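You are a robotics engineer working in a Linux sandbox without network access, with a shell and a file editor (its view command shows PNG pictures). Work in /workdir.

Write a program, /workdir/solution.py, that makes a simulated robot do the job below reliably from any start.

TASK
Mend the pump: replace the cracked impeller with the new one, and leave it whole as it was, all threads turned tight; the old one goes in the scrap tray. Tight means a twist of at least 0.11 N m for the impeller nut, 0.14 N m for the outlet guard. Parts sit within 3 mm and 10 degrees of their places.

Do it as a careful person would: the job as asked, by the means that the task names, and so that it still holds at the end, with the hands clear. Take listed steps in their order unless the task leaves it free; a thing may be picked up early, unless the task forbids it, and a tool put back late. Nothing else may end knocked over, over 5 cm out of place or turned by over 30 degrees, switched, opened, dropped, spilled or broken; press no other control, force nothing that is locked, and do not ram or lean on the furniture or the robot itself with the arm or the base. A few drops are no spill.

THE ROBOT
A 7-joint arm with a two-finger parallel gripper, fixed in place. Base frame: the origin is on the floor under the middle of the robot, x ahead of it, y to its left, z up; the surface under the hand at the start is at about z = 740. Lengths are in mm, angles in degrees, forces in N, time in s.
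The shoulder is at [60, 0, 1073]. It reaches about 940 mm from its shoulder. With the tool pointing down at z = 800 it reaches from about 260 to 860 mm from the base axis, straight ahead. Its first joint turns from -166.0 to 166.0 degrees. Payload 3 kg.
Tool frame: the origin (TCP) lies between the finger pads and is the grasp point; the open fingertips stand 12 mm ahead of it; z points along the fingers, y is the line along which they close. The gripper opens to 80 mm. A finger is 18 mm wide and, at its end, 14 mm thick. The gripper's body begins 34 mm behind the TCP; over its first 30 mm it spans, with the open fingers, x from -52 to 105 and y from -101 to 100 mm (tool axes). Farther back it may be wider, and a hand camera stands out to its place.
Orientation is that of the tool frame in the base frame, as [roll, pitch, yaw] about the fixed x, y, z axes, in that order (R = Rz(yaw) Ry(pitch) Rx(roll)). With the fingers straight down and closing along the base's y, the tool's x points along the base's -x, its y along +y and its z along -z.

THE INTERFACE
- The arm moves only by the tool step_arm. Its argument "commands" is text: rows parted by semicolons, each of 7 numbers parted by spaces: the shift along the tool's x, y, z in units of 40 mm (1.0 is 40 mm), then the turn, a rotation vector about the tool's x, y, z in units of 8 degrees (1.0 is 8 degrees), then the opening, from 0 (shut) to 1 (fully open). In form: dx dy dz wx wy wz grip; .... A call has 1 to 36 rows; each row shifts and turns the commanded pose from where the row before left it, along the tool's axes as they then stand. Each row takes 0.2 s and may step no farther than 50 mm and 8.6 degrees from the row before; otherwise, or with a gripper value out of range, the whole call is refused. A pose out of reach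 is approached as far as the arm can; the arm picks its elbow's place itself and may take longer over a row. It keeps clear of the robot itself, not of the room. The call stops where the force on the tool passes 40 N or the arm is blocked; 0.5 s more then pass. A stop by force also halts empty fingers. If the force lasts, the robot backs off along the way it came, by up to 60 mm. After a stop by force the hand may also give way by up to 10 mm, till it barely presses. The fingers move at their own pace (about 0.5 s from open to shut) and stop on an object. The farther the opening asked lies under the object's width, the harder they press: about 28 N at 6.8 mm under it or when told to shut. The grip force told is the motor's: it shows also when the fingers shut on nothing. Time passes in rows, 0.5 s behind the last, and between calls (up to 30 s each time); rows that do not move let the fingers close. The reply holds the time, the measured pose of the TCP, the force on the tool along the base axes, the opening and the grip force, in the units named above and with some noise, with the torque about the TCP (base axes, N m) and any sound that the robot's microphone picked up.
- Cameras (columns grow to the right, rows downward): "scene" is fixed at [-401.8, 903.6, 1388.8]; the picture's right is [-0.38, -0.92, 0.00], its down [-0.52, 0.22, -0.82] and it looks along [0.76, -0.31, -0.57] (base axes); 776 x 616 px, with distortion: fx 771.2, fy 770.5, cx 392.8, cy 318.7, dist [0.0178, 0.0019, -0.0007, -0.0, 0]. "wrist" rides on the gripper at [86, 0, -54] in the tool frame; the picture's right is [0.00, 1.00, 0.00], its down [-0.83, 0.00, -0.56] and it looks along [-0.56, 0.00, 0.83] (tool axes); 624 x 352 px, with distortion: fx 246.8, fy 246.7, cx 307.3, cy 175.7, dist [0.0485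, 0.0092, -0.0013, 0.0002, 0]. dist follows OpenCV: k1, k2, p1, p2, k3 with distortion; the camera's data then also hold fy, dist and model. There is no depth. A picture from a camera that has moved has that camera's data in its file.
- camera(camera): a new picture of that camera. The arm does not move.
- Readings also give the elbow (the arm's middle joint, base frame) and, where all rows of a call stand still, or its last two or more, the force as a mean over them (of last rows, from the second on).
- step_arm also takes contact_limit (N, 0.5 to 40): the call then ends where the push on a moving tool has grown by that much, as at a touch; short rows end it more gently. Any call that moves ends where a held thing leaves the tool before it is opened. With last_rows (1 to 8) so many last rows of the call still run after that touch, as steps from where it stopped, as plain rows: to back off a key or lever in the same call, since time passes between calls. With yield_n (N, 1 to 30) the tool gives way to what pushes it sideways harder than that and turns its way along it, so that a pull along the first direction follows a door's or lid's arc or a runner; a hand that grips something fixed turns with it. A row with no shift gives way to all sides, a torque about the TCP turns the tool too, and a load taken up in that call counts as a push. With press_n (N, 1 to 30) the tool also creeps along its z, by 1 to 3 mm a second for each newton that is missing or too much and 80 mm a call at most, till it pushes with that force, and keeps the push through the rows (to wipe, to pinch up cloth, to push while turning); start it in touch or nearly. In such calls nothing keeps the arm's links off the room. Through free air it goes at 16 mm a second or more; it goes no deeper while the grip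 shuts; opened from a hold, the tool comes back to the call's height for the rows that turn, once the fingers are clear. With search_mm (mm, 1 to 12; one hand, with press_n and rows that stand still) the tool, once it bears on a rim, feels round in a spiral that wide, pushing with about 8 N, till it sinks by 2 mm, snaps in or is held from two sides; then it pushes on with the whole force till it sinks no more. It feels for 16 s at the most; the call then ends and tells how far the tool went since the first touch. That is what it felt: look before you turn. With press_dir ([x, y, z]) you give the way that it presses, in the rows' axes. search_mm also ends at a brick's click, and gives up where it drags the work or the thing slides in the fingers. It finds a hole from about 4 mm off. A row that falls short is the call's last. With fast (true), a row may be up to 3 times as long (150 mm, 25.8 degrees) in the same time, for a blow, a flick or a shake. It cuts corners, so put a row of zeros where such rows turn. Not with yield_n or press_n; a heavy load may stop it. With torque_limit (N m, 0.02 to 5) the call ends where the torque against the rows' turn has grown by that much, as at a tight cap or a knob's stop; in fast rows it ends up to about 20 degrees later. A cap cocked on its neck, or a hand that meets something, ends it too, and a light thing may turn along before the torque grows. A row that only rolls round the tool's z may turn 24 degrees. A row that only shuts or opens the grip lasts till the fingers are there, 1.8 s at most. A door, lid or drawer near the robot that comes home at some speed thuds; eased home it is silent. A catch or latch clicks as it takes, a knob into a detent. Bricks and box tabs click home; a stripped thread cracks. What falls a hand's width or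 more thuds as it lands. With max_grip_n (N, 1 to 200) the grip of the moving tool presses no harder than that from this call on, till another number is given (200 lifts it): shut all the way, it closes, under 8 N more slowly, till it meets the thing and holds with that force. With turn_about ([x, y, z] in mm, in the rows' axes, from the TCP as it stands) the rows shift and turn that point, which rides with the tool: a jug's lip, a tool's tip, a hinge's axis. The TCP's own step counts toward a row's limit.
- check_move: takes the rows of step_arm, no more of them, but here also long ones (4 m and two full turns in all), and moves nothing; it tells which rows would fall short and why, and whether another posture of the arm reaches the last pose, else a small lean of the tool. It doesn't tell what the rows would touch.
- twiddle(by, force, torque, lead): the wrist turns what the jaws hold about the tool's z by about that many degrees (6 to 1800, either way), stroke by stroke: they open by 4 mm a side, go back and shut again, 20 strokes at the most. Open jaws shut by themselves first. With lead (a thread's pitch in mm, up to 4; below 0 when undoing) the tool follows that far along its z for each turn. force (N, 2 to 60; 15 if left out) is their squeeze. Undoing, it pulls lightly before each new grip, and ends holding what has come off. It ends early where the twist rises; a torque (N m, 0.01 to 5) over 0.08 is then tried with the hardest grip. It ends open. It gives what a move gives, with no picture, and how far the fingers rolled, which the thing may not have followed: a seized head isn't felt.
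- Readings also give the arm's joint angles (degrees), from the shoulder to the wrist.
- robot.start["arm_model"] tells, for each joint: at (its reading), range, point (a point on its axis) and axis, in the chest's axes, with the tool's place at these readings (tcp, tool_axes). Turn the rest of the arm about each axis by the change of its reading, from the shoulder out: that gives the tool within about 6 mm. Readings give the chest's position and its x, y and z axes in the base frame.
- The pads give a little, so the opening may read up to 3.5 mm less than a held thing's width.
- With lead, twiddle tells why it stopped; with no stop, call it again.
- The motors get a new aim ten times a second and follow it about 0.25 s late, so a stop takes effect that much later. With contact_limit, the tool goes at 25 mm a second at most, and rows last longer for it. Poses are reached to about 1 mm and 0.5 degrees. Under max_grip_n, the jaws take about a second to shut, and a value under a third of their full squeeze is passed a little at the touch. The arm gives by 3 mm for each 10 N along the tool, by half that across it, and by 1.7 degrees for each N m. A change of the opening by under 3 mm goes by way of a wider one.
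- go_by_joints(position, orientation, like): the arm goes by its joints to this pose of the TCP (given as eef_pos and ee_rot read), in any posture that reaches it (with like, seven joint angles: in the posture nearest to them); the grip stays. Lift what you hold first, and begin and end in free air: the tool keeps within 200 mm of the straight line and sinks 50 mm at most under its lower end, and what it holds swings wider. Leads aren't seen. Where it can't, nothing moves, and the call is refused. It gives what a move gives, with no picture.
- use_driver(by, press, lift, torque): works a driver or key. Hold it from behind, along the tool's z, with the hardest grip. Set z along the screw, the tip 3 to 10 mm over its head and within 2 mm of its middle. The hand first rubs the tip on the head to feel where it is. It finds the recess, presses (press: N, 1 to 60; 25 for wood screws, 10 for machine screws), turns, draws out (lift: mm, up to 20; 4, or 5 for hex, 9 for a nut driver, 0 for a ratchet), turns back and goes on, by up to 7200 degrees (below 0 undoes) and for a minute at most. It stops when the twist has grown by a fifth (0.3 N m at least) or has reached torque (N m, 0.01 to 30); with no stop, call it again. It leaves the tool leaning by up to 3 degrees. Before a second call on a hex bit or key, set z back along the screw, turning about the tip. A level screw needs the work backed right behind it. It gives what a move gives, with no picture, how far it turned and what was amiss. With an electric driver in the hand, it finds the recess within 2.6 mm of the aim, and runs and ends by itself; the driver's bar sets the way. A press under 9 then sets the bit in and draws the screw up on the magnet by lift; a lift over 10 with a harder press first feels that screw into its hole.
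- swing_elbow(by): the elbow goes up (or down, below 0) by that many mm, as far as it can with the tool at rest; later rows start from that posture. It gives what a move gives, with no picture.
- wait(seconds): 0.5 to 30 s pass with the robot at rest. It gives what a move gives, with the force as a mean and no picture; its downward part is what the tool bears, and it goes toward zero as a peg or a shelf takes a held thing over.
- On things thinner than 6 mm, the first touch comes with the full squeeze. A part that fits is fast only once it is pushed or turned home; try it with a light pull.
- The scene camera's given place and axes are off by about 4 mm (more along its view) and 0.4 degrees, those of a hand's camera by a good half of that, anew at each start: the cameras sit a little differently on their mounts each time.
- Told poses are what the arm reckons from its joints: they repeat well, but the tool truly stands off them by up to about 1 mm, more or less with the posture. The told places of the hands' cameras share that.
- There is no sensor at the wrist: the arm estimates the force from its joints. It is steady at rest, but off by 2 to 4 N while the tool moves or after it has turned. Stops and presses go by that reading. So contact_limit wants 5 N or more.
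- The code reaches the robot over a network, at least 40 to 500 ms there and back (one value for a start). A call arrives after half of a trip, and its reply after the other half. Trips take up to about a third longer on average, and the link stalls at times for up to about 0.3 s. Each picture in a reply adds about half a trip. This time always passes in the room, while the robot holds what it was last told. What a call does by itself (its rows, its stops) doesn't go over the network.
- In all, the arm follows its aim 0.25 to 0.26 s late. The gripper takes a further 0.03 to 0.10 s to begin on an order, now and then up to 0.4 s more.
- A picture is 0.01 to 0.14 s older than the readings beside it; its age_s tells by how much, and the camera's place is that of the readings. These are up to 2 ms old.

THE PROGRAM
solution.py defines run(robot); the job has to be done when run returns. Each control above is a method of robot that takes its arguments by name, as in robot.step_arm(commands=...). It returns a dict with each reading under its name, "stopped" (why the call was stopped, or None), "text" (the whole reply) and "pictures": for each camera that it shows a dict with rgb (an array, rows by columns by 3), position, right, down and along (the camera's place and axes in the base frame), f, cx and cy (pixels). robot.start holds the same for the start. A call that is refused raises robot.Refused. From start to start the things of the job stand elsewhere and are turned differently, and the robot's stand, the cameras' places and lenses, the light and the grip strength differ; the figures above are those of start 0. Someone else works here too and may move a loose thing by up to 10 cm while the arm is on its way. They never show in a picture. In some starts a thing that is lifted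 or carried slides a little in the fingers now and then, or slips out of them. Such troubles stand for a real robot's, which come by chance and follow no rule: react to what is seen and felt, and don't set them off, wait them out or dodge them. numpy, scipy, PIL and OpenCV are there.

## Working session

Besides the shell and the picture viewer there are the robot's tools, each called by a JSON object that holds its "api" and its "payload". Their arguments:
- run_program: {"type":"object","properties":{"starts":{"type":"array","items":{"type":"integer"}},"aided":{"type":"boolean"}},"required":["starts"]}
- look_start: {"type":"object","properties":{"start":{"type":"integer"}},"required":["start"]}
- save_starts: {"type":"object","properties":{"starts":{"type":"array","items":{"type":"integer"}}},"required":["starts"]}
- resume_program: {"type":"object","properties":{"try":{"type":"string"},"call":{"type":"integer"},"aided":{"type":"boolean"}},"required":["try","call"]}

Start 0 reads:
t: 0.0
eef_pos: [368.0, 316.0, 1048.1]
ee_rot: [-180.0, 0.0, -180.0]
ft_force: [0.0, 0.0, 0.0]
wrist_torque: [0.0, 0.0, 0.0]
width: 79.9
finger_force: 0.1
joint angles: [45.5, -16.7, 0.2, 140.4, 0.1, 56.3, 45.7]
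elbow: [51.0, -8.0, 1399.1]
chest position: [-0.1, 0.1, 1073.0]
chest axes: [[1.0, 0.0, 0.0], [0.0, 1.0, 0.0], [0.0, 0.0, 1.0]]
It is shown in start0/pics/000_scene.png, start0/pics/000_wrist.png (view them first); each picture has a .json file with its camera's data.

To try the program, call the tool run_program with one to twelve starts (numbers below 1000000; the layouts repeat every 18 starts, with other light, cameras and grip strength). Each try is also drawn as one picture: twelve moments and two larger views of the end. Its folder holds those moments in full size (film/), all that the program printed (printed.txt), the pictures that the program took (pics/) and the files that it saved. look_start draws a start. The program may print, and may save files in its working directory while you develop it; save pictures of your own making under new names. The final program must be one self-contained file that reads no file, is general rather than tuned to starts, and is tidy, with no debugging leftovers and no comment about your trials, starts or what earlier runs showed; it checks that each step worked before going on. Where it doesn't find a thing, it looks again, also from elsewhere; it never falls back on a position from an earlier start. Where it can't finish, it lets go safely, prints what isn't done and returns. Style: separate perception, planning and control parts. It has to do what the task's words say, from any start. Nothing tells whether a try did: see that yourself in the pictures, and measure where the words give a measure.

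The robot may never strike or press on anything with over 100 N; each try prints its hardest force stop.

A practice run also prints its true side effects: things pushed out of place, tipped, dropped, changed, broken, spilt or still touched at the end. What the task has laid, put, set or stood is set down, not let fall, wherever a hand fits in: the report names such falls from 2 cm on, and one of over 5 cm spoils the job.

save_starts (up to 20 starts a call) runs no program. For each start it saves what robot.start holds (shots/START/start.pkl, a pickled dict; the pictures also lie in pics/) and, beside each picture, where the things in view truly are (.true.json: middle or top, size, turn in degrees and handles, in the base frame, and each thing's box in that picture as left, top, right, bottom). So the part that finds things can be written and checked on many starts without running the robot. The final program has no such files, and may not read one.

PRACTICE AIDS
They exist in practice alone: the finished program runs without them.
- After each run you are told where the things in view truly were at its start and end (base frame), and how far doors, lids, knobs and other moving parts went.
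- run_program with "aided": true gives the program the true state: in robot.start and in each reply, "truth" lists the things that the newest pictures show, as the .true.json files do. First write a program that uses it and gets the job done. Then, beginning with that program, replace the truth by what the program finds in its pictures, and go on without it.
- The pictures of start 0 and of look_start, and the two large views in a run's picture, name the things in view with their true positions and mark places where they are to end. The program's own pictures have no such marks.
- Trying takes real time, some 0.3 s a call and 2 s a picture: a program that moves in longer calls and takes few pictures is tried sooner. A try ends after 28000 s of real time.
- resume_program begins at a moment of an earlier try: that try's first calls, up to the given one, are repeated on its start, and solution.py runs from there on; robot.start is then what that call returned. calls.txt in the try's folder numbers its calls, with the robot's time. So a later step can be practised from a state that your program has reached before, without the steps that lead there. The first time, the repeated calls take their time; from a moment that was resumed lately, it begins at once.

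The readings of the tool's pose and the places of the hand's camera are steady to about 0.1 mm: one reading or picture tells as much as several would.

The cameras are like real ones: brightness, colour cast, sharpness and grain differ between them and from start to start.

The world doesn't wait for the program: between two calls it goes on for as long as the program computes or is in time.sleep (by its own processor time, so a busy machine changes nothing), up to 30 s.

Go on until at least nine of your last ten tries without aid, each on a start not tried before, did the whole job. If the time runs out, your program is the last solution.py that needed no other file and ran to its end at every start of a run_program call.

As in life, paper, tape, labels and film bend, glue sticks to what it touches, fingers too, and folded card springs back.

View /workdir/start0/pics/000_scene.png

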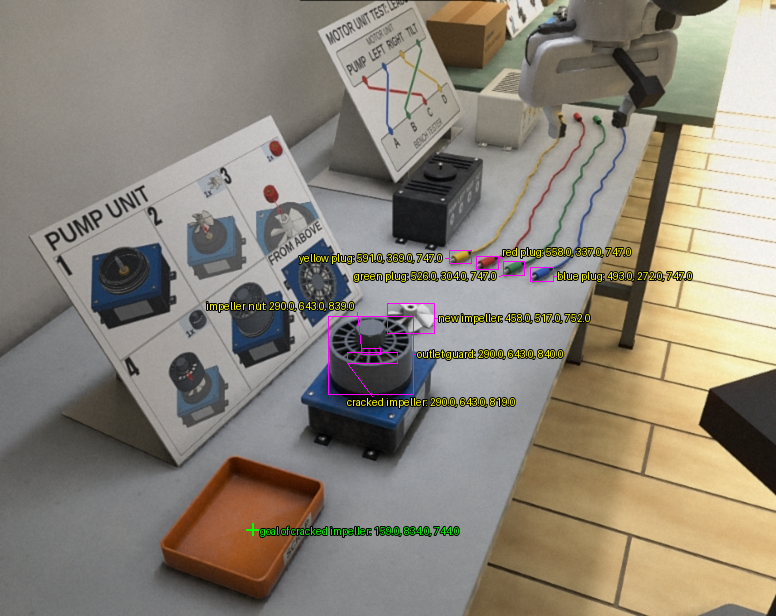

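View /workdir/start0/pics/000_wrist.png

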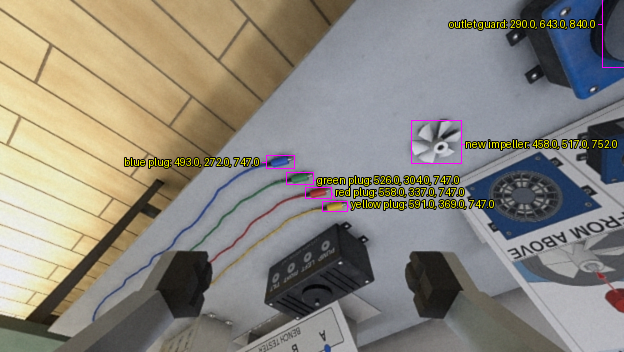

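```bash
cd /workdir; ls -laR . | head -50; cat start0/pics/*.json; nproc; python3 -c "import cv2, scipy, numpy; print(cv2.__version__, scipy.__version__, numpy.__version__)"
```

```text
.:
total 16
drwxr-xr-x  4 agent agent 4096 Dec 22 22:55 .
drwxr-xr-x 22 root  root  4096 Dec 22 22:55 ..
drwxr-xr-x  2 agent agent 4096 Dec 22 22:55 pics
drwxr-xr-x  3 agent agent 4096 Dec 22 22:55 start0

./pics:
total 8
drwxr-xr-x 2 agent agent 4096 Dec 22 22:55 .
drwxr-xr-x 4 agent agent 4096 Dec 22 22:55 ..

./start0:
total 12
drwxr-xr-x 3 agent agent 4096 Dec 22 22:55 .
drwxr-xr-x 4 agent agent 4096 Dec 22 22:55 ..
drwxr-xr-x 2 agent agent 4096 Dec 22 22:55 pics

./start0/pics:
total 1052
drwxr-xr-x 2 agent agent   4096 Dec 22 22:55 .
drwxr-xr-x 3 agent agent   4096 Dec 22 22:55 ..
-rw-r--r-- 1 agent agent    274 Jan  1  1970 000_scene.json
-rw-r--r-- 1 agent agent 707875 Jan  1  1970 000_scene.png
-rw-r--r-- 1 agent agent    271 Jan  1  1970 000_wrist.json
-rw-r--r-- 1 agent agent 351486 Jan  1  1970 000_wrist.png
{"position": [-401.8, 903.6, 1388.8], "right": [-0.3812, -0.9245, 0.0], "down": [-0.5225, 0.2154, -0.8249], "along": [0.7627, -0.3144, -0.5652], "f": 771.2, "cx": 392.8, "cy": 318.7, "fy": 770.5, "dist": [0.0178, 0.0019, -0.0007, -0.0, 0], "model": "radial", "age_s": 0.072}{"position": [282.3, 316.1, 1102.0], "right": [0.0007, 1.0, 0.0007], "down": [0.8277, -0.0009, 0.5613], "along": [0.5613, 0.0002, -0.8277], "f": 246.8, "cx": 307.3, "cy": 175.7, "fy": 246.7, "dist": [0.0485, 0.0092, -0.0013, 0.0002, 0], "model": "radial", "age_s": 0.095}2
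4.12.0 1.16.1 2.3.5
```

{"api": "save_starts", "payload": {"starts": [0,1,2,3,4,5,6,7,8,9,10,11,12,13,14,15,16,17]}}

```text
shots/0: start.pkl, pics/000_scene.true.json, pics/000_wrist.true.json
shots/1: start.pkl, pics/000_scene.true.json, pics/000_wrist.true.json
shots/2: start.pkl, pics/000_scene.true.json, pics/000_wrist.true.json
shots/3: start.pkl, pics/000_scene.true.json, pics/000_wrist.true.json
shots/4: start.pkl, pics/000_scene.true.json, pics/000_wrist.true.json
shots/5: start.pkl, pics/000_scene.true.json, pics/000_wrist.true.json
shots/6: start.pkl, pics/000_scene.true.json, pics/000_wrist.true.json
shots/7: start.pkl, pics/000_scene.true.json, pics/000_wrist.true.json
shots/8: start.pkl, pics/000_scene.true.json, pics/000_wrist.true.json
shots/9: start.pkl, pics/000_scene.true.json, pics/000_wrist.true.json
shots/10: start.pkl, pics/000_scene.true.json, pics/000_wrist.true.json
shots/11: start.pkl, pics/000_scene.true.json, pics/000_wrist.true.json
shots/12: start.pkl, pics/000_scene.true.json, pics/000_wrist.true.json
shots/13: start.pkl, pics/000_scene.true.json, pics/000_wrist.true.json
shots/14: start.pkl, pics/000_scene.true.json, pics/000_wrist.true.json
shots/15: start.pkl, pics/000_scene.true.json, pics/000_wrist.true.json
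shots/16: start.pkl, pics/000_scene.true.json, pics/000_wrist.true.json
shots/17: start.pkl, pics/000_scene.true.json, pics/000_wrist.true.json
```

```bash
cd /workdir; ls -R shots | head -30; cat shots/0/pics/*true.json
```

```text
shots:
0
1
10
11
12
13
14
15
16
17
2
3
4
5
6
7
8
9

shots/0:
pics
start.pkl

shots/0/pics:
000_scene.json
000_scene.png
000_scene.true.json
000_wrist.json
000_wrist.png
{"time_s": 0.0, "things": [{"name": "new impeller", "centre": [458.0, 517.0, 752.0], "size": [72.0, 69.0, 25.0], "yaw": -13.0, "tilt": 0, "foot_top_z": [740.0, 765.0], "box": [387, 303, 434, 333]}, {"name": "impeller nut", "centre": [290.0, 643.0, 839.0], "size": [24.0, 22.0, 14.0], "yaw": -45.0, "tilt": 0, "foot_top_z": [832.0, 846.0], "box": [361, 348, 380, 354]}, {"name": "outlet guard", "centre": [290.0, 643.0, 840.0], "size": [101.0, 101.0, 60.0], "yaw": -45.0, "tilt": 0, "foot_top_z": [810.0, 871.0], "box": [328, 316, 413, 394]}, {"name": "cracked impeller", "centre": [290.0, 643.0, 819.0], "size": [72.0, 69.0, 25.0], "yaw": -45.0, "tilt": 0, "foot_top_z": [807.0, 832.0], "box": [347, 352, 397, 363]}, {"name": "scrap tray", "top": [159.0, 834.0, 744.0], "size": [134.0, 114.0], "yaw": -44.0}, {"name": "blue plug", "centre": [493.0, 272.0, 747.0], "size": [15.0, 15.0, 46.0], "yaw": 17.0, "tilt": 90, "foot_top_z": [737.0, 757.0], "box": [530, 267, 553, 281]}, {"name": "green plug", "centre": [526.0, 304.0, 747.0], "size": [15.0, 15.0, 46.0], "yaw": 17.0, "tilt": 90, "foot_top_z": [737.0, 757.0], "box": [503, 261, 524, 275]}, {"name": "red plug", "centre": [558.0, 337.0, 747.0], "size": [15.0, 15.0, 46.0], "yaw": 17.0, "tilt": 90, "foot_top_z": [737.0, 757.0], "box": [476, 256, 498, 269]}, {"name": "yellow plug", "centre": [591.0, 369.0, 747.0], "size": [15.0, 15.0, 46.0],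 "yaw": 17.0, "tilt": 90, "foot_top_z": [737.0, 757.0], "box": [449, 250, 471, 263]}]}{"time_s": 0.0, "things": [{"name": "new impeller", "centre": [458.0, 517.0, 752.0], "size": [72.0, 69.0, 25.0], "yaw": -13.0, "tilt": 0, "foot_top_z": [740.0, 765.0], "box": [411, 120, 461, 163]}, {"name": "impeller nut", "centre": [290.0, 643.0, 839.0], "size": [24.0, 22.0, 14.0], "yaw": -45.0, "tilt": 0, "foot_top_z": [832.0, 846.0]}, {"name": "outlet guard", "centre": [290.0, 643.0, 840.0], "size": [101.0, 101.0, 60.0], "yaw": -45.0, "tilt": 0, "foot_top_z": [810.0, 871.0], "box": [602, -23, 661, 67]}, {"name": "cracked impeller", "centre": [290.0, 643.0, 819.0], "size": [72.0, 69.0, 25.0], "yaw": -45.0, "tilt": 0, "foot_top_z": [807.0, 832.0]}, {"name": "scrap tray", "top": [159.0, 834.0, 744.0], "size": [134.0, 114.0], "yaw": -44.0}, {"name": "blue plug", "centre": [493.0, 272.0, 747.0], "size": [15.0, 15.0, 46.0], "yaw": 17.0, "tilt": 90, "foot_top_z": [737.0, 757.0], "box": [266, 155, 294, 168]}, {"name": "green plug", "centre": [526.0, 304.0, 747.0], "size": [15.0, 15.0, 46.0], "yaw": 17.0, "tilt": 90, "foot_top_z": [737.0, 757.0], "box": [286, 172, 313, 184]}, {"name": "red plug", "centre": [558.0, 337.0, 747.0], "size": [15.0, 15.0, 46.0], "yaw": 17.0, "tilt": 90, "foot_top_z": [737.0, 757.0], "box": [305, 187, 331, 198]}, {"name": "yellow plug", "centre": [591.0, 369.0, 747.0], "size": [15.0, 15.0, 46.0], "yaw": 17.0, "tilt": 90, "foot_top_z": [737.0, 757.0], "box": [322, 201, 347, 211]}]}
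```

```bash
cd /workdir; cat > /tmp/s.py <<'E'
import pickle, json, numpy as np
from PIL import Image
s=pickle.load(open('shots/0/start.pkl','rb'))
for k,v in s.items():
    if k=='pictures':
        for c,p in v.items(): print(c,{a:(b if a!='rgb' else b.shape) for a,b in p.items()})
    else: print(k,v)
for i in range(18):
    s=pickle.load(open(f'shots/{i}/start.pkl','rb'))
    t=json.load(open(f'shots/{i}/pics/000_scene.true.json'))['things']
    print(i,s['eef_pos'],s['ee_rot'],np.round(s['pictures']['scene']['position']), s['pictures']['scene']['rgb'].shape,s['pictures']['wrist']['rgb'].shape, s['pictures']['wrist']['f'])
    for x in t:
        if 'plug' in x['name']: continue
        print('    ',x['name'],x.get('centre',x.get('top')),x['size'],x['yaw'],x.get('foot_top_z'))
ims=[Image.open(f'shots/{i}/pics/000_scene.png') for i in range(18)]
for k in range(3):
    W=Image.new('RGB',(776*3,616*2))
    for j in range(6):
        W.paste(ims[k*6+j],((j%3)*776,(j//3)*616))
    W.save(f'/tmp/m{k}.png')
E
python3 /tmp/s.py
```

```text
stopped None
text t: 0.0
eef_pos: [368.0, 316.0, 1048.1]
ee_rot: [-180.0, 0.0, -180.0]
ft_force: [0.0, 0.0, 0.0]
wrist_torque: [0.0, 0.0, 0.0]
width: 79.9
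finger_force: 0.1
joint angles: [45.5, -16.7, 0.2, 140.4, 0.1, 56.3, 45.7]
elbow: [51.0, -8.0, 1399.1]
chest position: [-0.1, 0.1, 1073.0]
chest axes: [[1.0, 0.0, 0.0], [0.0, 1.0, 0.0], [0.0, 0.0, 1.0]]
t 0.0
eef_pos [368.0, 316.0, 1048.1]
ee_rot [-180.0, 0.0, -180.0]
ft_force [0.0, 0.0, 0.0]
wrist_torque [0.0, 0.0, 0.0]
width 79.9
finger_force 0.1
joint angles [45.5, -16.7, 0.2, 140.4, 0.1, 56.3, 45.7]
elbow [51.0, -8.0, 1399.1]
chest position [-0.1, 0.1, 1073.0]
chest axes [[1.0, 0.0, 0.0], [0.0, 1.0, 0.0], [0.0, 0.0, 1.0]]
scene {'position': array([-401.8,  903.6, 1388.8]), 'right': array([-0.3812, -0.9245,  0.    ]), 'down': array([-0.5225,  0.2154, -0.8249]), 'along': array([ 0.7627, -0.3144, -0.5652]), 'f': 771.2, 'cx': 392.8, 'cy': 318.7, 'fy': 770.5, 'dist': array([ 0.0178,  0.0019, -0.0007, -0.    ,  0.    ]), 'model': 'radial', 'age_s': 0.072, 'rgb': (616, 776, 3)}
wrist {'position': array([ 282.3,  316.1, 1102. ]), 'right': array([7.e-04, 1.e+00, 7.e-04]), 'down': array([ 0.8277, -0.0009,  0.5613]), 'along': array([ 5.613e-01,  2.000e-04, -8.277e-01]), 'f': 246.8, 'cx': 307.3, 'cy': 175.7, 'fy': 246.7, 'dist': array([ 0.0485,  0.0092, -0.0013,  0.0002,  0.    ]), 'model': 'radial', 'age_s': 0.095, 'rgb': (352, 624, 3)}
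arm_model {'at': [45.51, -16.73, 0.23, 140.42, 0.09, 56.3, 45.7], 'range': [[-164.0, 164.0], [-99.0, 99.0], [-164.0, 164.0], [6.0, 174.0], [-164.0, 164.0], [-33.0, 179.0], [-209.0, 119.0]], 'point': [[60.0, 0.0, 0.0], [60.0, 0.0, 0.0], [-3.8, -64.9, 302.6], [51.4, -8.3, 326.4], [306.5, 253.1, 182.1], [306.5, 253.1, 182.1], [368.0, 316.1, 75.1]], 'axis': [[0.0, 0.0, 1.0], [-0.7133, 0.7008, 0.0], [-0.2018, -0.2054, 0.9577], [-0.716, 0.6981, -0.0012], [0.5813, 0.5954, -0.5546], [-0.7154, 0.6987, 0.0002], [0.0, 0.0003, -1.0]], 'slides': [False, False, False, False, False, False, False], 'tcp': [368.0, 316.1, -24.9], 'tool_axes': [[-1.0, 0.0004, 0.0], [0.0004, 1.0, 0.0003], [0.0, 0.0003, -1.0]]}
0 [368.0, 316.0, 1048.1] [-180.0, 0.0, -180.0] [-402.  904. 1389.] (616, 776, 3) (352, 624, 3) 246.8
     new impeller [458.0, 517.0, 752.0] [72.0, 69.0, 25.0] -13.0 [740.0, 765.0]
     impeller nut [290.0, 643.0, 839.0] [24.0, 22.0, 14.0] -45.0 [832.0, 846.0]
     outlet guard [290.0, 643.0, 840.0] [101.0, 101.0, 60.0] -45.0 [810.0, 871.0]
     cracked impeller [290.0, 643.0, 819.0] [72.0, 69.0, 25.0] -45.0 [807.0, 832.0]
     scrap tray [159.0, 834.0, 744.0] [134.0, 114.0] -44.0 None
1 [311.5, 371.9, 1146.1] [179.9, 0.0, 179.9] [-473.  819. 1884.] (616, 776, 3) (352, 624, 3) 246.8
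     new impeller [277.0, 501.0, 752.0] [72.0, 69.0, 25.0] -128.0 [740.0, 765.0]
     impeller nut [290.0, 643.0, 839.0] [24.0, 22.0, 14.0] -45.0 [832.0, 846.0]
     outlet guard [290.0, 643.0, 840.0] [101.0, 101.0, 60.0] -45.0 [810.0, 871.0]
     cracked impeller [290.0, 643.0, 819.0] [72.0, 69.0, 25.0] -45.0 [807.0, 832.0]
     scrap tray [102.0, 764.0, 744.0] [134.0, 114.0] -54.0 None
2 [15.1, 518.6, 1109.1] [180.0, 0.0, 179.9] [ 356. -161. 1451.] (616, 776, 3) (352, 624, 3) 246.8
     new impeller [522.0, 410.0, 752.0] [72.0, 69.0, 25.0] 89.0 [740.0, 765.0]
     impeller nut [431.0, 573.0, 839.0] [24.0, 22.0, 14.0] -45.0 [832.0, 846.0]
     outlet guard [431.0, 573.0, 840.0] [101.0, 101.0, 60.0] -45.0 [810.0, 871.0]
     cracked impeller [431.0, 573.0, 819.0] [72.0, 69.0, 25.0] -45.0 [807.0, 832.0]
     scrap tray [205.0, 668.0, 744.0] [134.0, 114.0] -27.0 None
     scrap tray [205.0, 668.0, 755.0] [140.0, 120.0, 30.0] -27.0 [740.0, 770.0]
3 [216.4, 470.8, 1129.8] [180.0, 0.0, -180.0] [ 336. -464. 1581.] (616, 776, 3) (352, 624, 3) 246.8
     new impeller [586.0, 529.0, 752.0] [72.0, 69.0, 25.0] -29.0 [740.0, 765.0]
     impeller nut [431.0, 573.0, 839.0] [24.0, 22.0, 14.0] -45.0 [832.0, 846.0]
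     outlet guard [431.0, 573.0, 840.0] [101.0, 101.0, 60.0] -45.0 [810.0, 871.0]
     cracked impeller [431.0, 573.0, 819.0] [72.0, 69.0, 25.0] -45.0 [807.0, 832.0]
     scrap tray [239.0, 629.0, 744.0] [134.0, 114.0] -35.0 None
     scrap tray [239.0, 629.0, 755.0] [140.0, 120.0, 30.0] -35.0 [740.0, 770.0]
4 [-188.8, 364.5, 1071.5] [180.0, 0.0, -180.0] [-530.  616. 1561.] (616, 776, 3) (352, 624, 3) 246.8
     new impeller [300.0, 536.0, 752.0] [72.0, 69.0, 25.0] 163.0 [740.0, 765.0]
     impeller nut [219.0, 643.0, 839.0] [24.0, 22.0, 14.0] -45.0 [832.0, 846.0]
     outlet guard [219.0, 643.0, 840.0] [101.0, 101.0, 60.0] -45.0 [810.0, 871.0]
     cracked impeller [219.0, 643.0, 819.0] [72.0, 69.0, 25.0] -45.0 [807.0, 832.0]
     scrap tray [43.0, 708.0, 744.0] [134.0, 114.0] -13.0 None
5 [416.0, 238.5, 1055.6] [179.8, 0.1, 179.9] [-235.  756. 1569.] (616, 776, 3) (352, 624, 3) 246.8
     new impeller [550.0, 592.0, 752.0] [72.0, 69.0, 25.0] -37.0 [740.0, 765.0]
     impeller nut [360.0, 714.0, 839.0] [24.0, 22.0, 14.0] -45.0 [832.0, 846.0]
     outlet guard [360.0, 714.0, 840.0] [101.0, 101.0, 60.0] -45.0 [810.0, 871.0]
     cracked impeller [360.0, 714.0, 819.0] [72.0, 69.0, 25.0] -45.0 [807.0, 832.0]
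     scrap tray [180.0, 797.0, 744.0] [134.0, 114.0] -33.0 None
6 [386.7, 165.8, 1093.0] [180.0, 0.0, 180.0] [-591.  286. 1579.] (616, 776, 3) (352, 624, 3) 246.8
     new impeller [610.0, 364.0, 752.0] [72.0, 69.0, 25.0] 107.0 [740.0, 765.0]
     impeller nut [396.0, 537.0, 839.0] [24.0, 22.0, 14.0] -45.0 [832.0, 846.0]
     outlet guard [396.0, 537.0, 840.0] [101.0, 101.0, 60.0] -45.0 [810.0, 871.0]
     cracked impeller [396.0, 537.0, 819.0] [72.0, 69.0, 25.0] -45.0 [807.0, 832.0]
     scrap tray [222.0, 676.0, 744.0] [134.0, 114.0] -21.0 None
7 [423.4, 330.4, 1099.8] [180.0, 0.0, -180.0] [ 320. -208. 1390.] (616, 776, 3) (352, 624, 3) 246.8
     new impeller [391.0, 386.0, 752.0] [72.0, 69.0, 25.0] 7.0 [740.0, 765.0]
     impeller nut [290.0, 502.0, 839.0] [24.0, 22.0, 14.0] -45.0 [832.0, 846.0]
     outlet guard [290.0, 502.0, 840.0] [101.0, 101.0, 60.0] -45.0 [810.0, 871.0]
     cracked impeller [290.0, 502.0, 819.0] [72.0, 69.0, 25.0] -45.0 [807.0, 832.0]
     scrap tray [111.0, 578.0, 744.0] [134.0, 114.0] -56.0 None
     pump unit leaflet [522.0, 649.0, 873.0] [420.0, 193.0, 265.0] -50.0 [740.0, 1005.0]
8 [-136.6, 351.9, 1155.5] [-180.0, 0.0, 180.0] [-466.  626. 1610.] (616, 776, 3) (352, 624, 3) 246.8
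     new impeller [378.0, 500.0, 752.0] [72.0, 69.0, 25.0] 100.0 [740.0, 765.0]
     impeller nut [254.0, 608.0, 839.0] [24.0, 22.0, 14.0] -45.0 [832.0, 846.0]
     outlet guard [254.0, 608.0, 840.0] [101.0, 101.0, 60.0] -45.0 [810.0, 871.0]
     cracked impeller [254.0, 608.0, 819.0] [72.0, 69.0, 25.0] -45.0 [807.0, 832.0]
     scrap tray [113.0, 819.0, 744.0] [134.0, 114.0] -6.0 None
9 [276.8, 458.9, 1137.4] [180.0, 0.0, -180.0] [-441.  549. 1740.] (616, 776, 3) (352, 624, 3) 246.8
     new impeller [586.0, 527.0, 752.0] [72.0, 69.0, 25.0] -128.0 [740.0, 765.0]
     impeller nut [467.0, 608.0, 839.0] [24.0, 22.0, 14.0] -45.0 [832.0, 846.0]
     outlet guard [467.0, 608.0, 840.0] [101.0, 101.0, 60.0] -45.0 [810.0, 871.0]
     cracked impeller [467.0, 608.0, 819.0] [72.0, 69.0, 25.0] -45.0 [807.0, 832.0]
     scrap tray [271.0, 784.0, 744.0] [134.0, 114.0] -41.0 None
10 [408.8, 227.7, 1069.4] [-180.0, 0.0, 180.0] [ 657. -111. 1344.] (616, 776, 3) (352, 624, 3) 246.8
     new impeller [521.0, 385.0, 752.0] [72.0, 69.0, 25.0] -47.0 [740.0, 765.0]
     impeller nut [361.0, 502.0, 839.0] [24.0, 22.0, 14.0] -45.0 [832.0, 846.0]
     outlet guard [361.0, 502.0, 840.0] [101.0, 101.0, 60.0] -45.0 [810.0, 871.0]
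     cracked impeller [361.0, 502.0, 819.0] [72.0, 69.0, 25.0] -45.0 [807.0, 832.0]
     scrap tray [170.0, 686.0, 744.0] [134.0, 114.0] -11.0 None
11 [353.6, 331.9, 1070.4] [-179.8, 0.1, -179.8] [-686.  408. 1663.] (616, 776, 3) (352, 624, 3) 246.8
     new impeller [498.0, 230.0, 752.0] [72.0, 69.0, 25.0] -19.0 [740.0, 765.0]
     impeller nut [325.0, 467.0, 839.0] [24.0, 22.0, 14.0] -45.0 [832.0, 846.0]
     outlet guard [325.0, 467.0, 840.0] [101.0, 101.0, 60.0] -45.0 [810.0, 871.0]
     cracked impeller [325.0, 467.0, 819.0] [72.0, 69.0, 25.0] -45.0 [807.0, 832.0]
     scrap tray [103.0, 574.0, 744.0] [134.0, 114.0] -59.0 None
     pump unit leaflet [495.0, 621.0, 873.0] [420.0, 193.0, 265.0] -35.0 [740.0, 1005.0]
12 [56.1, 433.4, 1075.4] [-180.0, 0.0, 179.9] [ 384.  113. 1600.] (616, 776, 3) (352, 624, 3) 246.8
     new impeller [474.0, 498.0, 752.0] [72.0, 69.0, 25.0] 5.0 [740.0, 765.0]
     impeller nut [325.0, 608.0, 839.0] [24.0, 22.0, 14.0] -45.0 [832.0, 846.0]
     outlet guard [325.0, 608.0, 840.0] [101.0, 101.0, 60.0] -45.0 [810.0, 871.0]
     cracked impeller [325.0, 608.0, 819.0] [72.0, 69.0, 25.0] -45.0 [807.0, 832.0]
     scrap tray [211.0, 765.0, 744.0] [134.0, 114.0] -51.0 None
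13 [151.7, 433.5, 1062.3] [-180.0, 0.1, -180.0] [ 362.   33. 1602.] (616, 776, 3) (352, 624, 3) 246.8
     new impeller [456.0, 390.0, 752.0] [72.0, 69.0, 25.0] 41.0 [740.0, 765.0]
     impeller nut [325.0, 537.0, 839.0] [24.0, 22.0, 14.0] -45.0 [832.0, 846.0]
     outlet guard [325.0, 537.0, 840.0] [101.0, 101.0, 60.0] -45.0 [810.0, 871.0]
     cracked impeller [325.0, 537.0, 819.0] [72.0, 69.0, 25.0] -45.0 [807.0, 832.0]
     scrap tray [150.0, 652.0, 744.0] [134.0, 114.0] -51.0 None
     scrap tray [150.0, 652.0, 755.0] [140.0, 120.0, 30.0] -51.0 [740.0, 770.0]
14 [153.0, 341.5, 1087.5] [180.0, 0.0, -180.0] [-182.  885. 1630.] (616, 776, 3) (352, 624, 3) 246.8
     new impeller [482.0, 618.0, 752.0] [72.0, 69.0, 25.0] -52.0 [740.0, 765.0]
     impeller nut [361.0, 714.0, 839.0] [24.0, 22.0, 14.0] -45.0 [832.0, 846.0]
     outlet guard [361.0, 714.0, 840.0] [101.0, 101.0, 60.0] -45.0 [810.0, 871.0]
     cracked impeller [361.0, 714.0, 819.0] [72.0, 69.0, 25.0] -45.0 [807.0, 832.0]
     scrap tray [176.0, 789.0, 744.0] [134.0, 114.0] -53.0 None
15 [314.3, 463.3, 1108.2] [179.9, 0.0, 180.0] [-282.  674. 1649.] (616, 776, 3) (352, 624, 3) 246.8
     new impeller [414.0, 451.0, 752.0] [72.0, 69.0, 25.0] -179.0 [740.0, 765.0]
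     impeller nut [290.0, 643.0, 839.0] [24.0, 22.0, 14.0] -45.0 [832.0, 846.0]
     outlet guard [290.0, 643.0, 840.0] [101.0, 101.0, 60.0] -45.0 [810.0, 871.0]
     cracked impeller [290.0, 643.0, 819.0] [72.0, 69.0, 25.0] -45.0 [807.0, 832.0]
     scrap tray [80.0, 801.0, 744.0] [134.0, 114.0] -18.0 None
16 [370.0, 289.6, 1141.6] [-180.0, 0.0, -179.9] [-348.  548. 1574.] (616, 776, 3) (352, 624, 3) 246.8
     new impeller [560.0, 344.0, 752.0] [72.0, 69.0, 25.0] -140.0 [740.0, 765.0]
     impeller nut [325.0, 537.0, 839.0] [24.0, 22.0, 14.0] -45.0 [832.0, 846.0]
     outlet guard [325.0, 537.0, 840.0] [101.0, 101.0, 60.0] -45.0 [810.0, 871.0]
     cracked impeller [325.0, 537.0, 819.0] [72.0, 69.0, 25.0] -45.0 [807.0, 832.0]
     scrap tray [132.0, 725.0, 744.0] [134.0, 114.0] -17.0 None
17 [194.0, 502.1, 1078.6] [-180.0, 0.0, -180.0] [-135.  874. 1583.] (616, 776, 3) (352, 624, 3) 246.8
     new impeller [633.0, 529.0, 752.0] [72.0, 69.0, 25.0] 158.0 [740.0, 765.0]
     impeller nut [360.0, 644.0, 839.0] [24.0, 22.0, 14.0] -45.0 [832.0, 846.0]
     outlet guard [360.0, 644.0, 840.0] [101.0, 101.0, 60.0] -45.0 [810.0, 871.0]
     cracked impeller [360.0, 644.0, 819.0] [72.0, 69.0, 25.0] -45.0 [807.0, 832.0]
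     scrap tray [246.0, 827.0, 744.0] [134.0, 114.0] -25.0 None
```

View /tmp/m0.png

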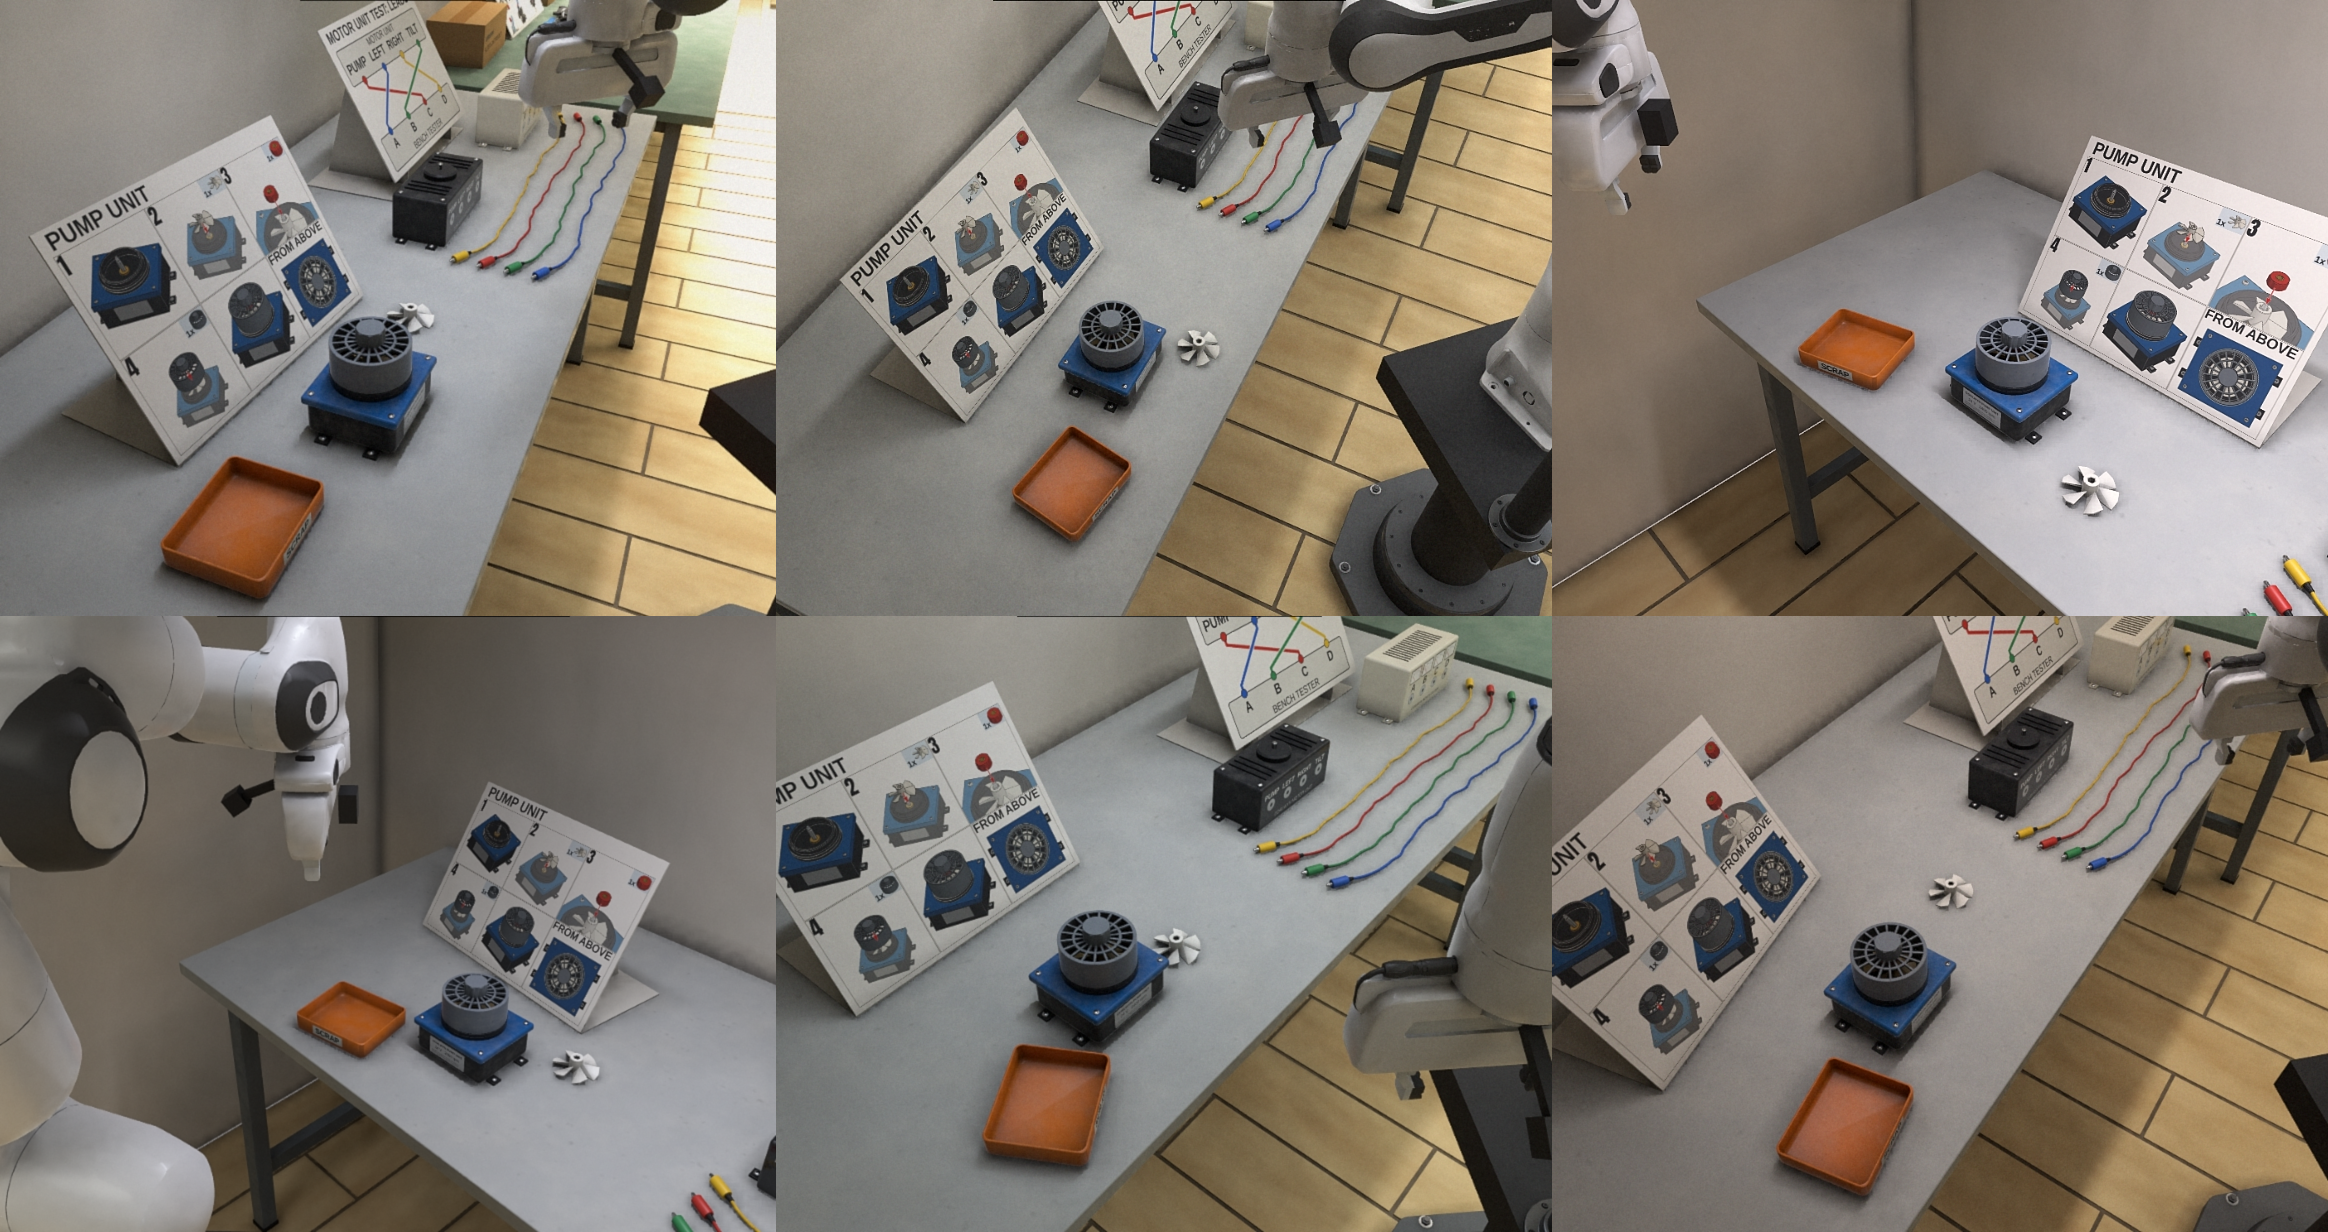

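View /tmp/m1.png

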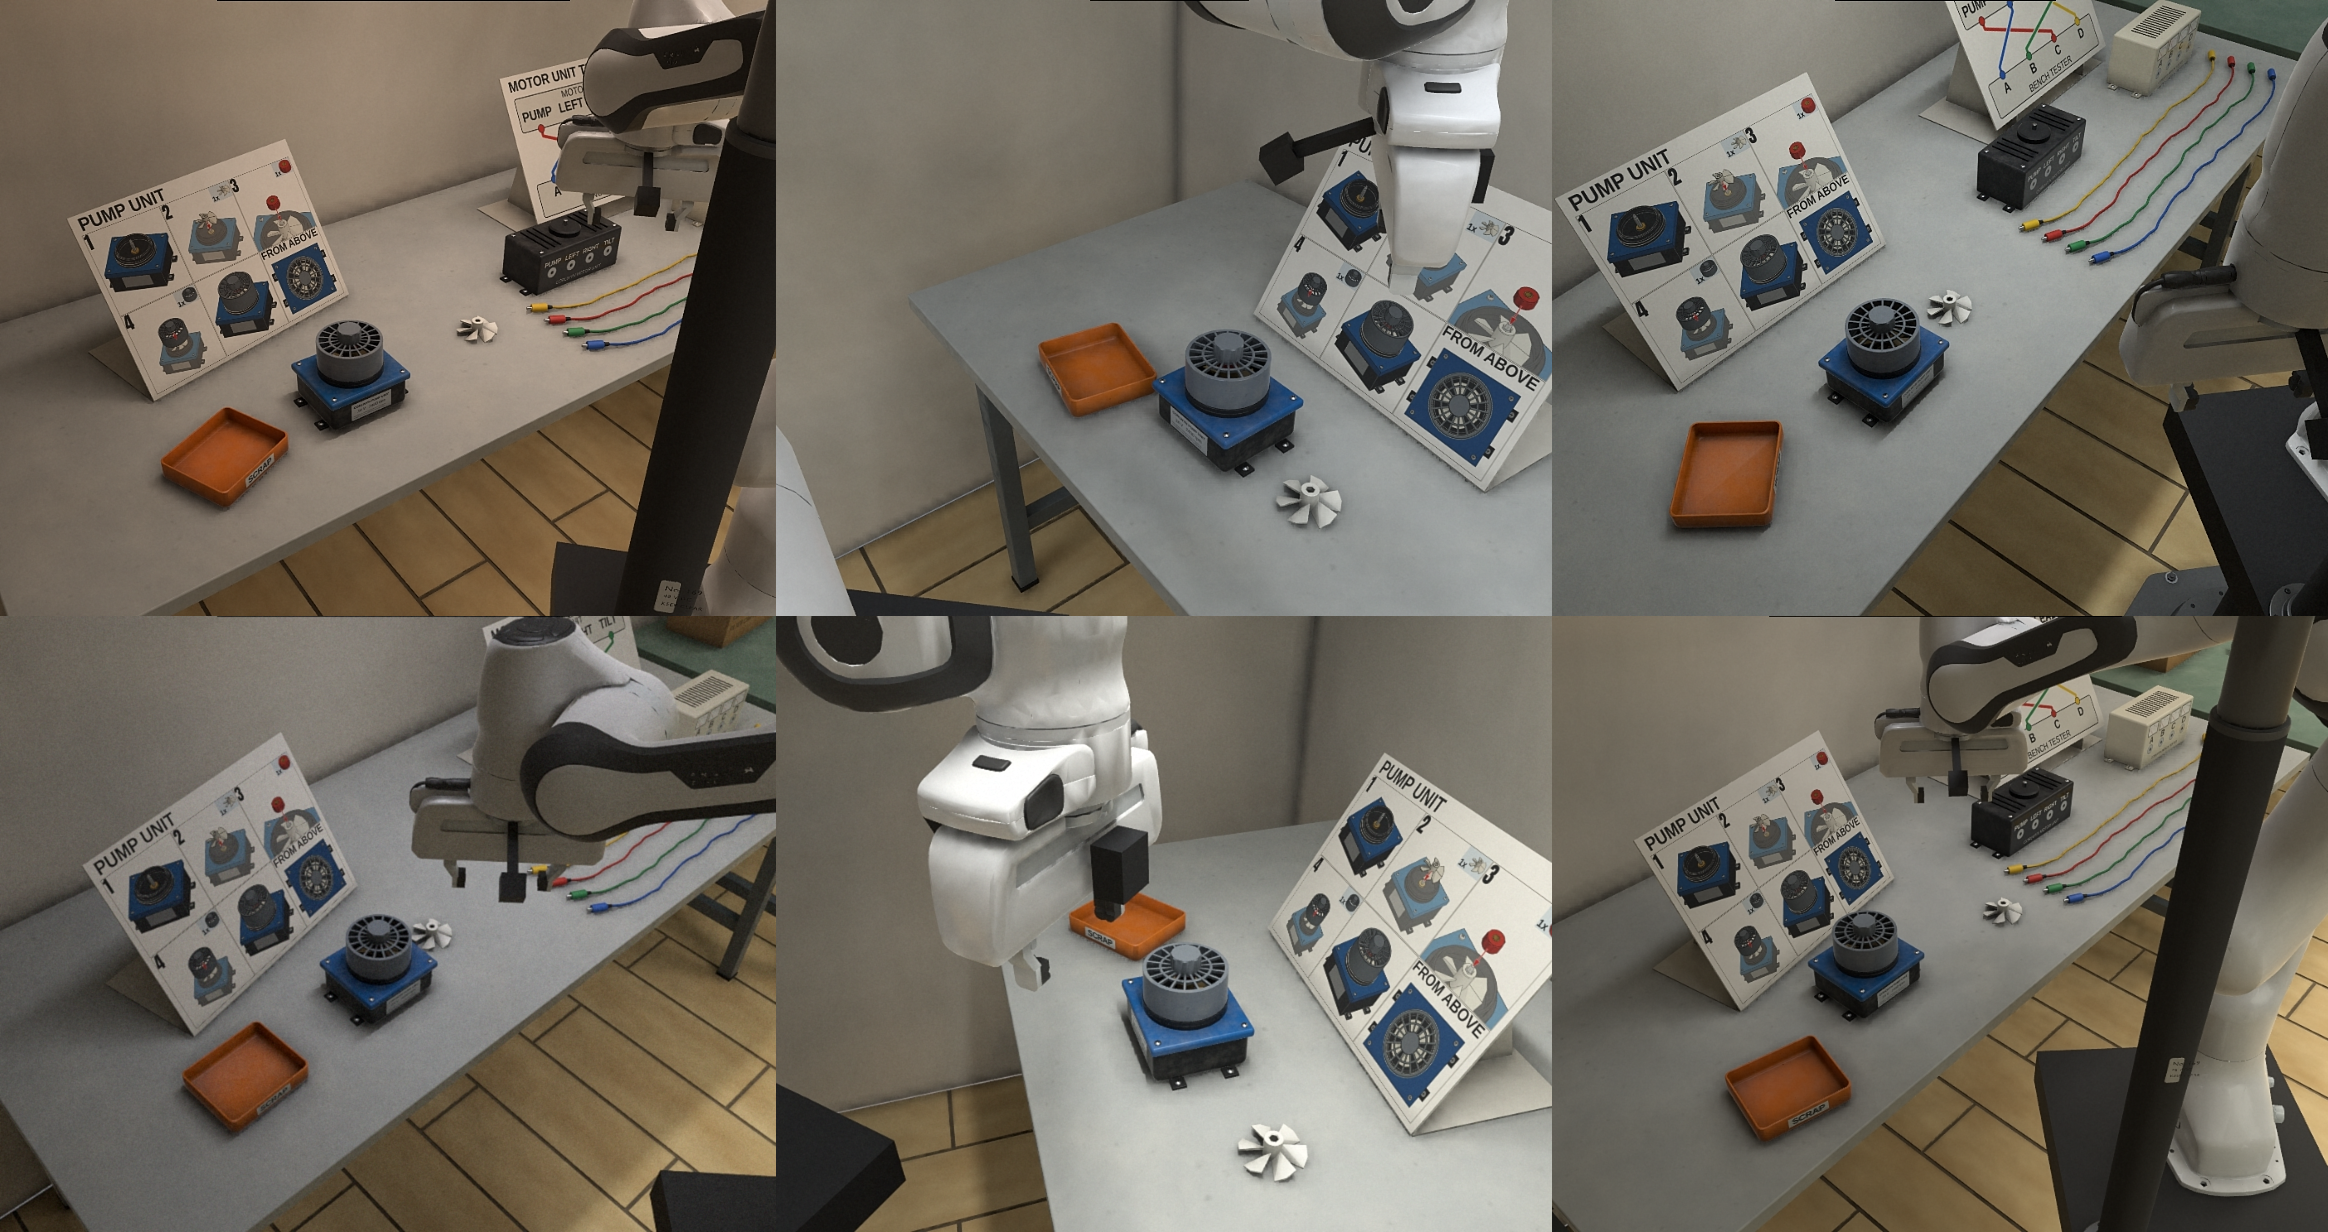

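View /tmp/m2.png

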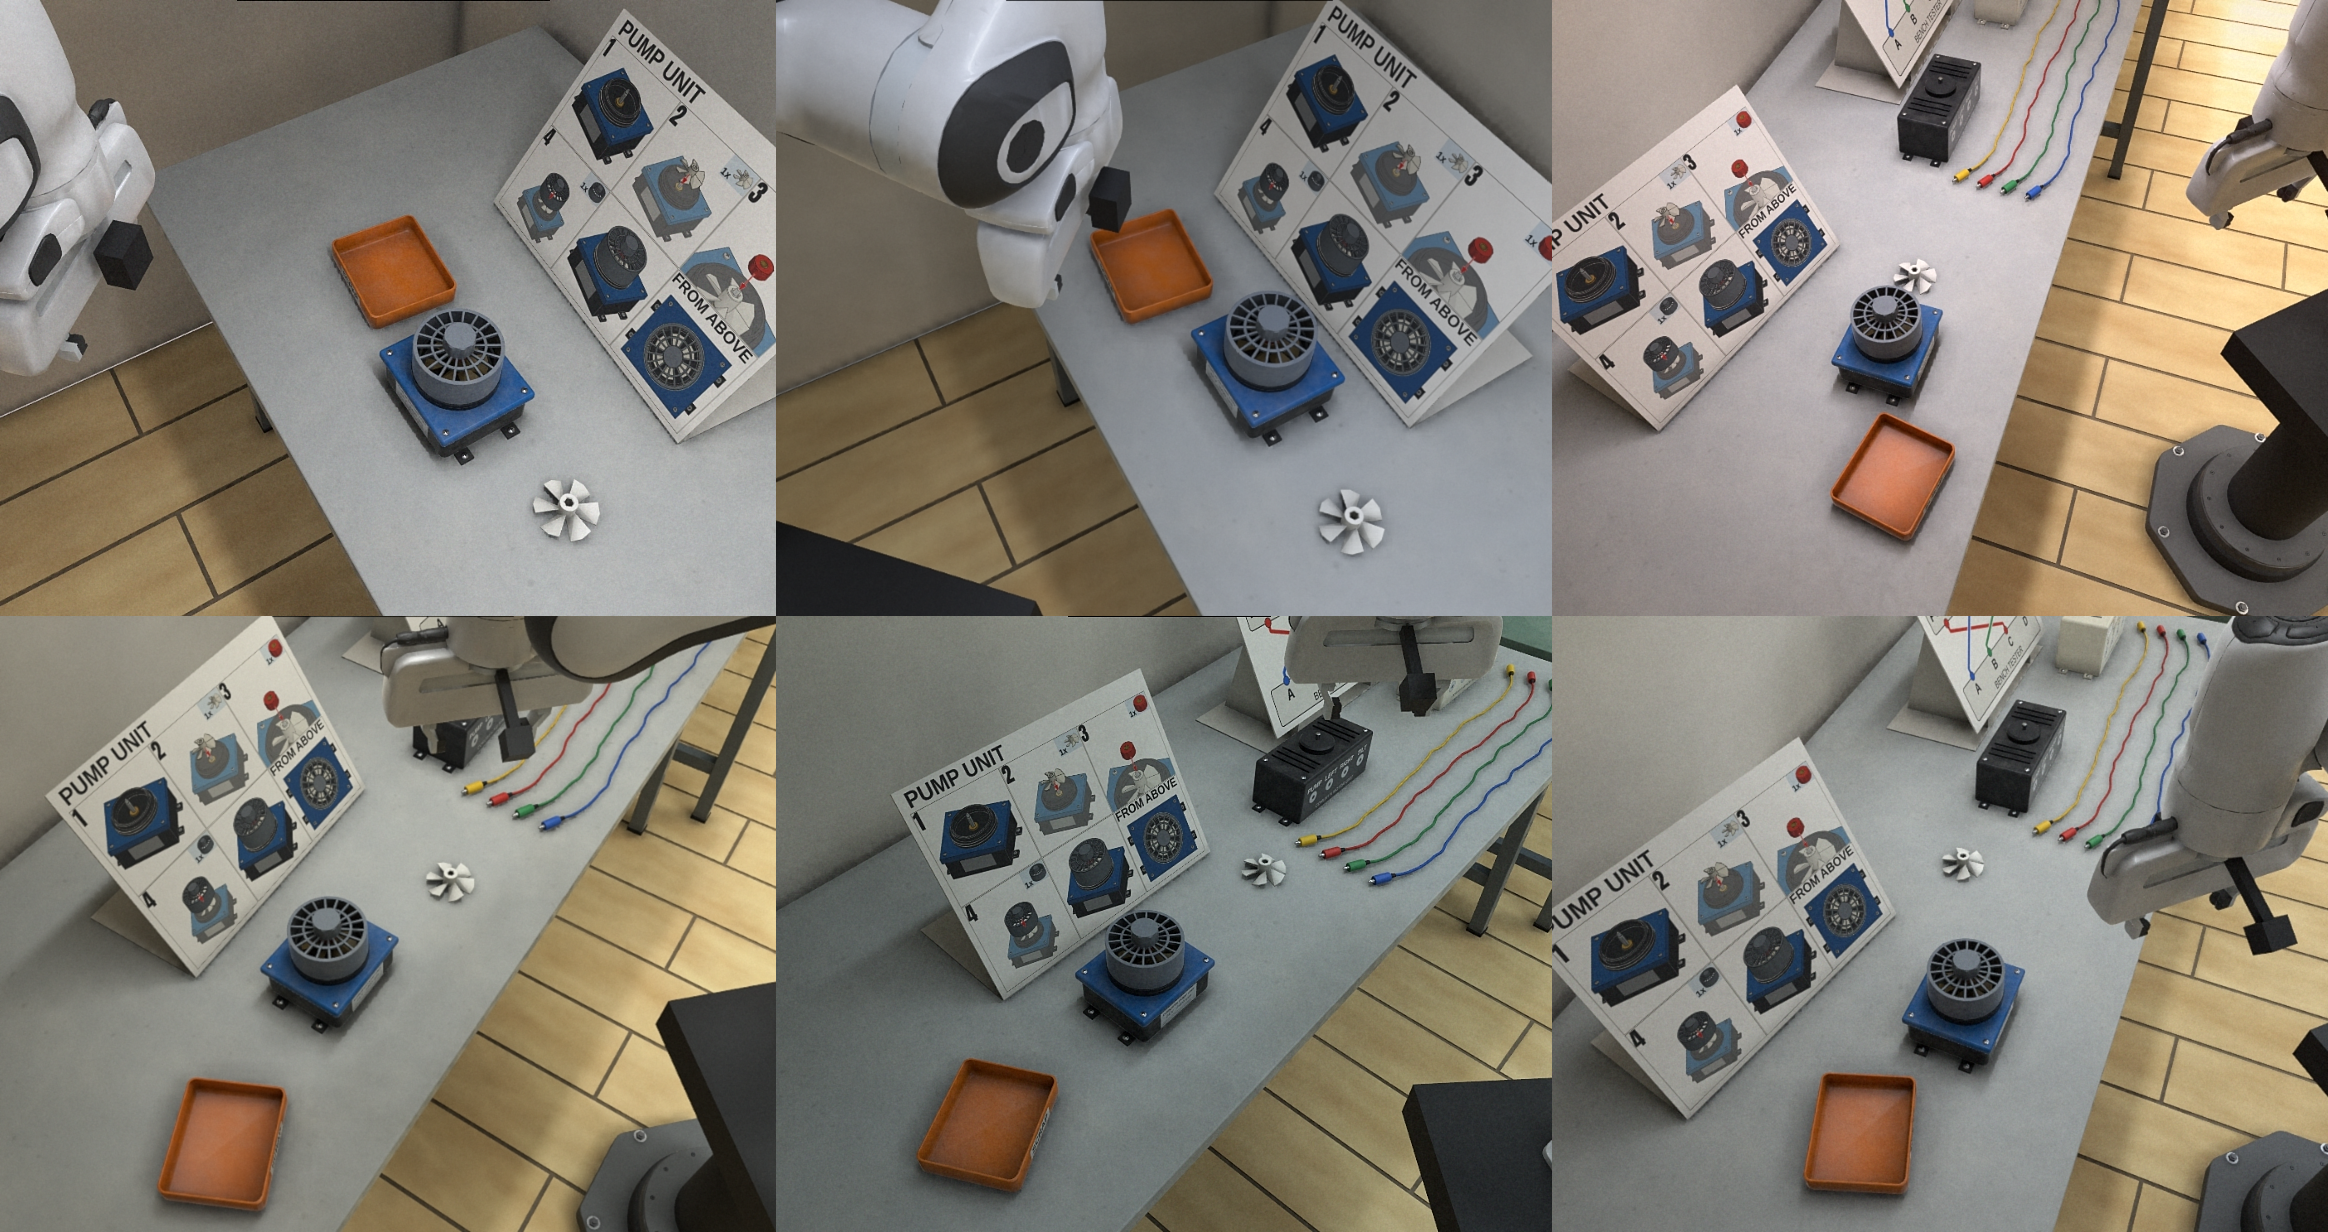

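```bash
cd /workdir; cat > /tmp/s.py <<'E'
from PIL import Image
def crop(i,b,s): 
    im=Image.open(f'shots/{i}/pics/000_scene.png').crop(b); return im.resize((im.width*s,im.height*s),Image.LANCZOS)
W=Image.new('RGB',(2000,1400))
W.paste(crop(12,(490,0,776,440),3),(0,0))
W.paste(crop(12,(370,290,620,560),4),(860,0))
W.paste(crop(10,(470,500,570,600),3),(860,1080))
W.paste(crop(13,(530,470,630,570),3),(1200,1080))
W.save('/tmp/a.png')
crop(0,(20,110,380,470),4).save('/tmp/b.png')
E
python3 /tmp/s.py
```

```text
(no output)
```

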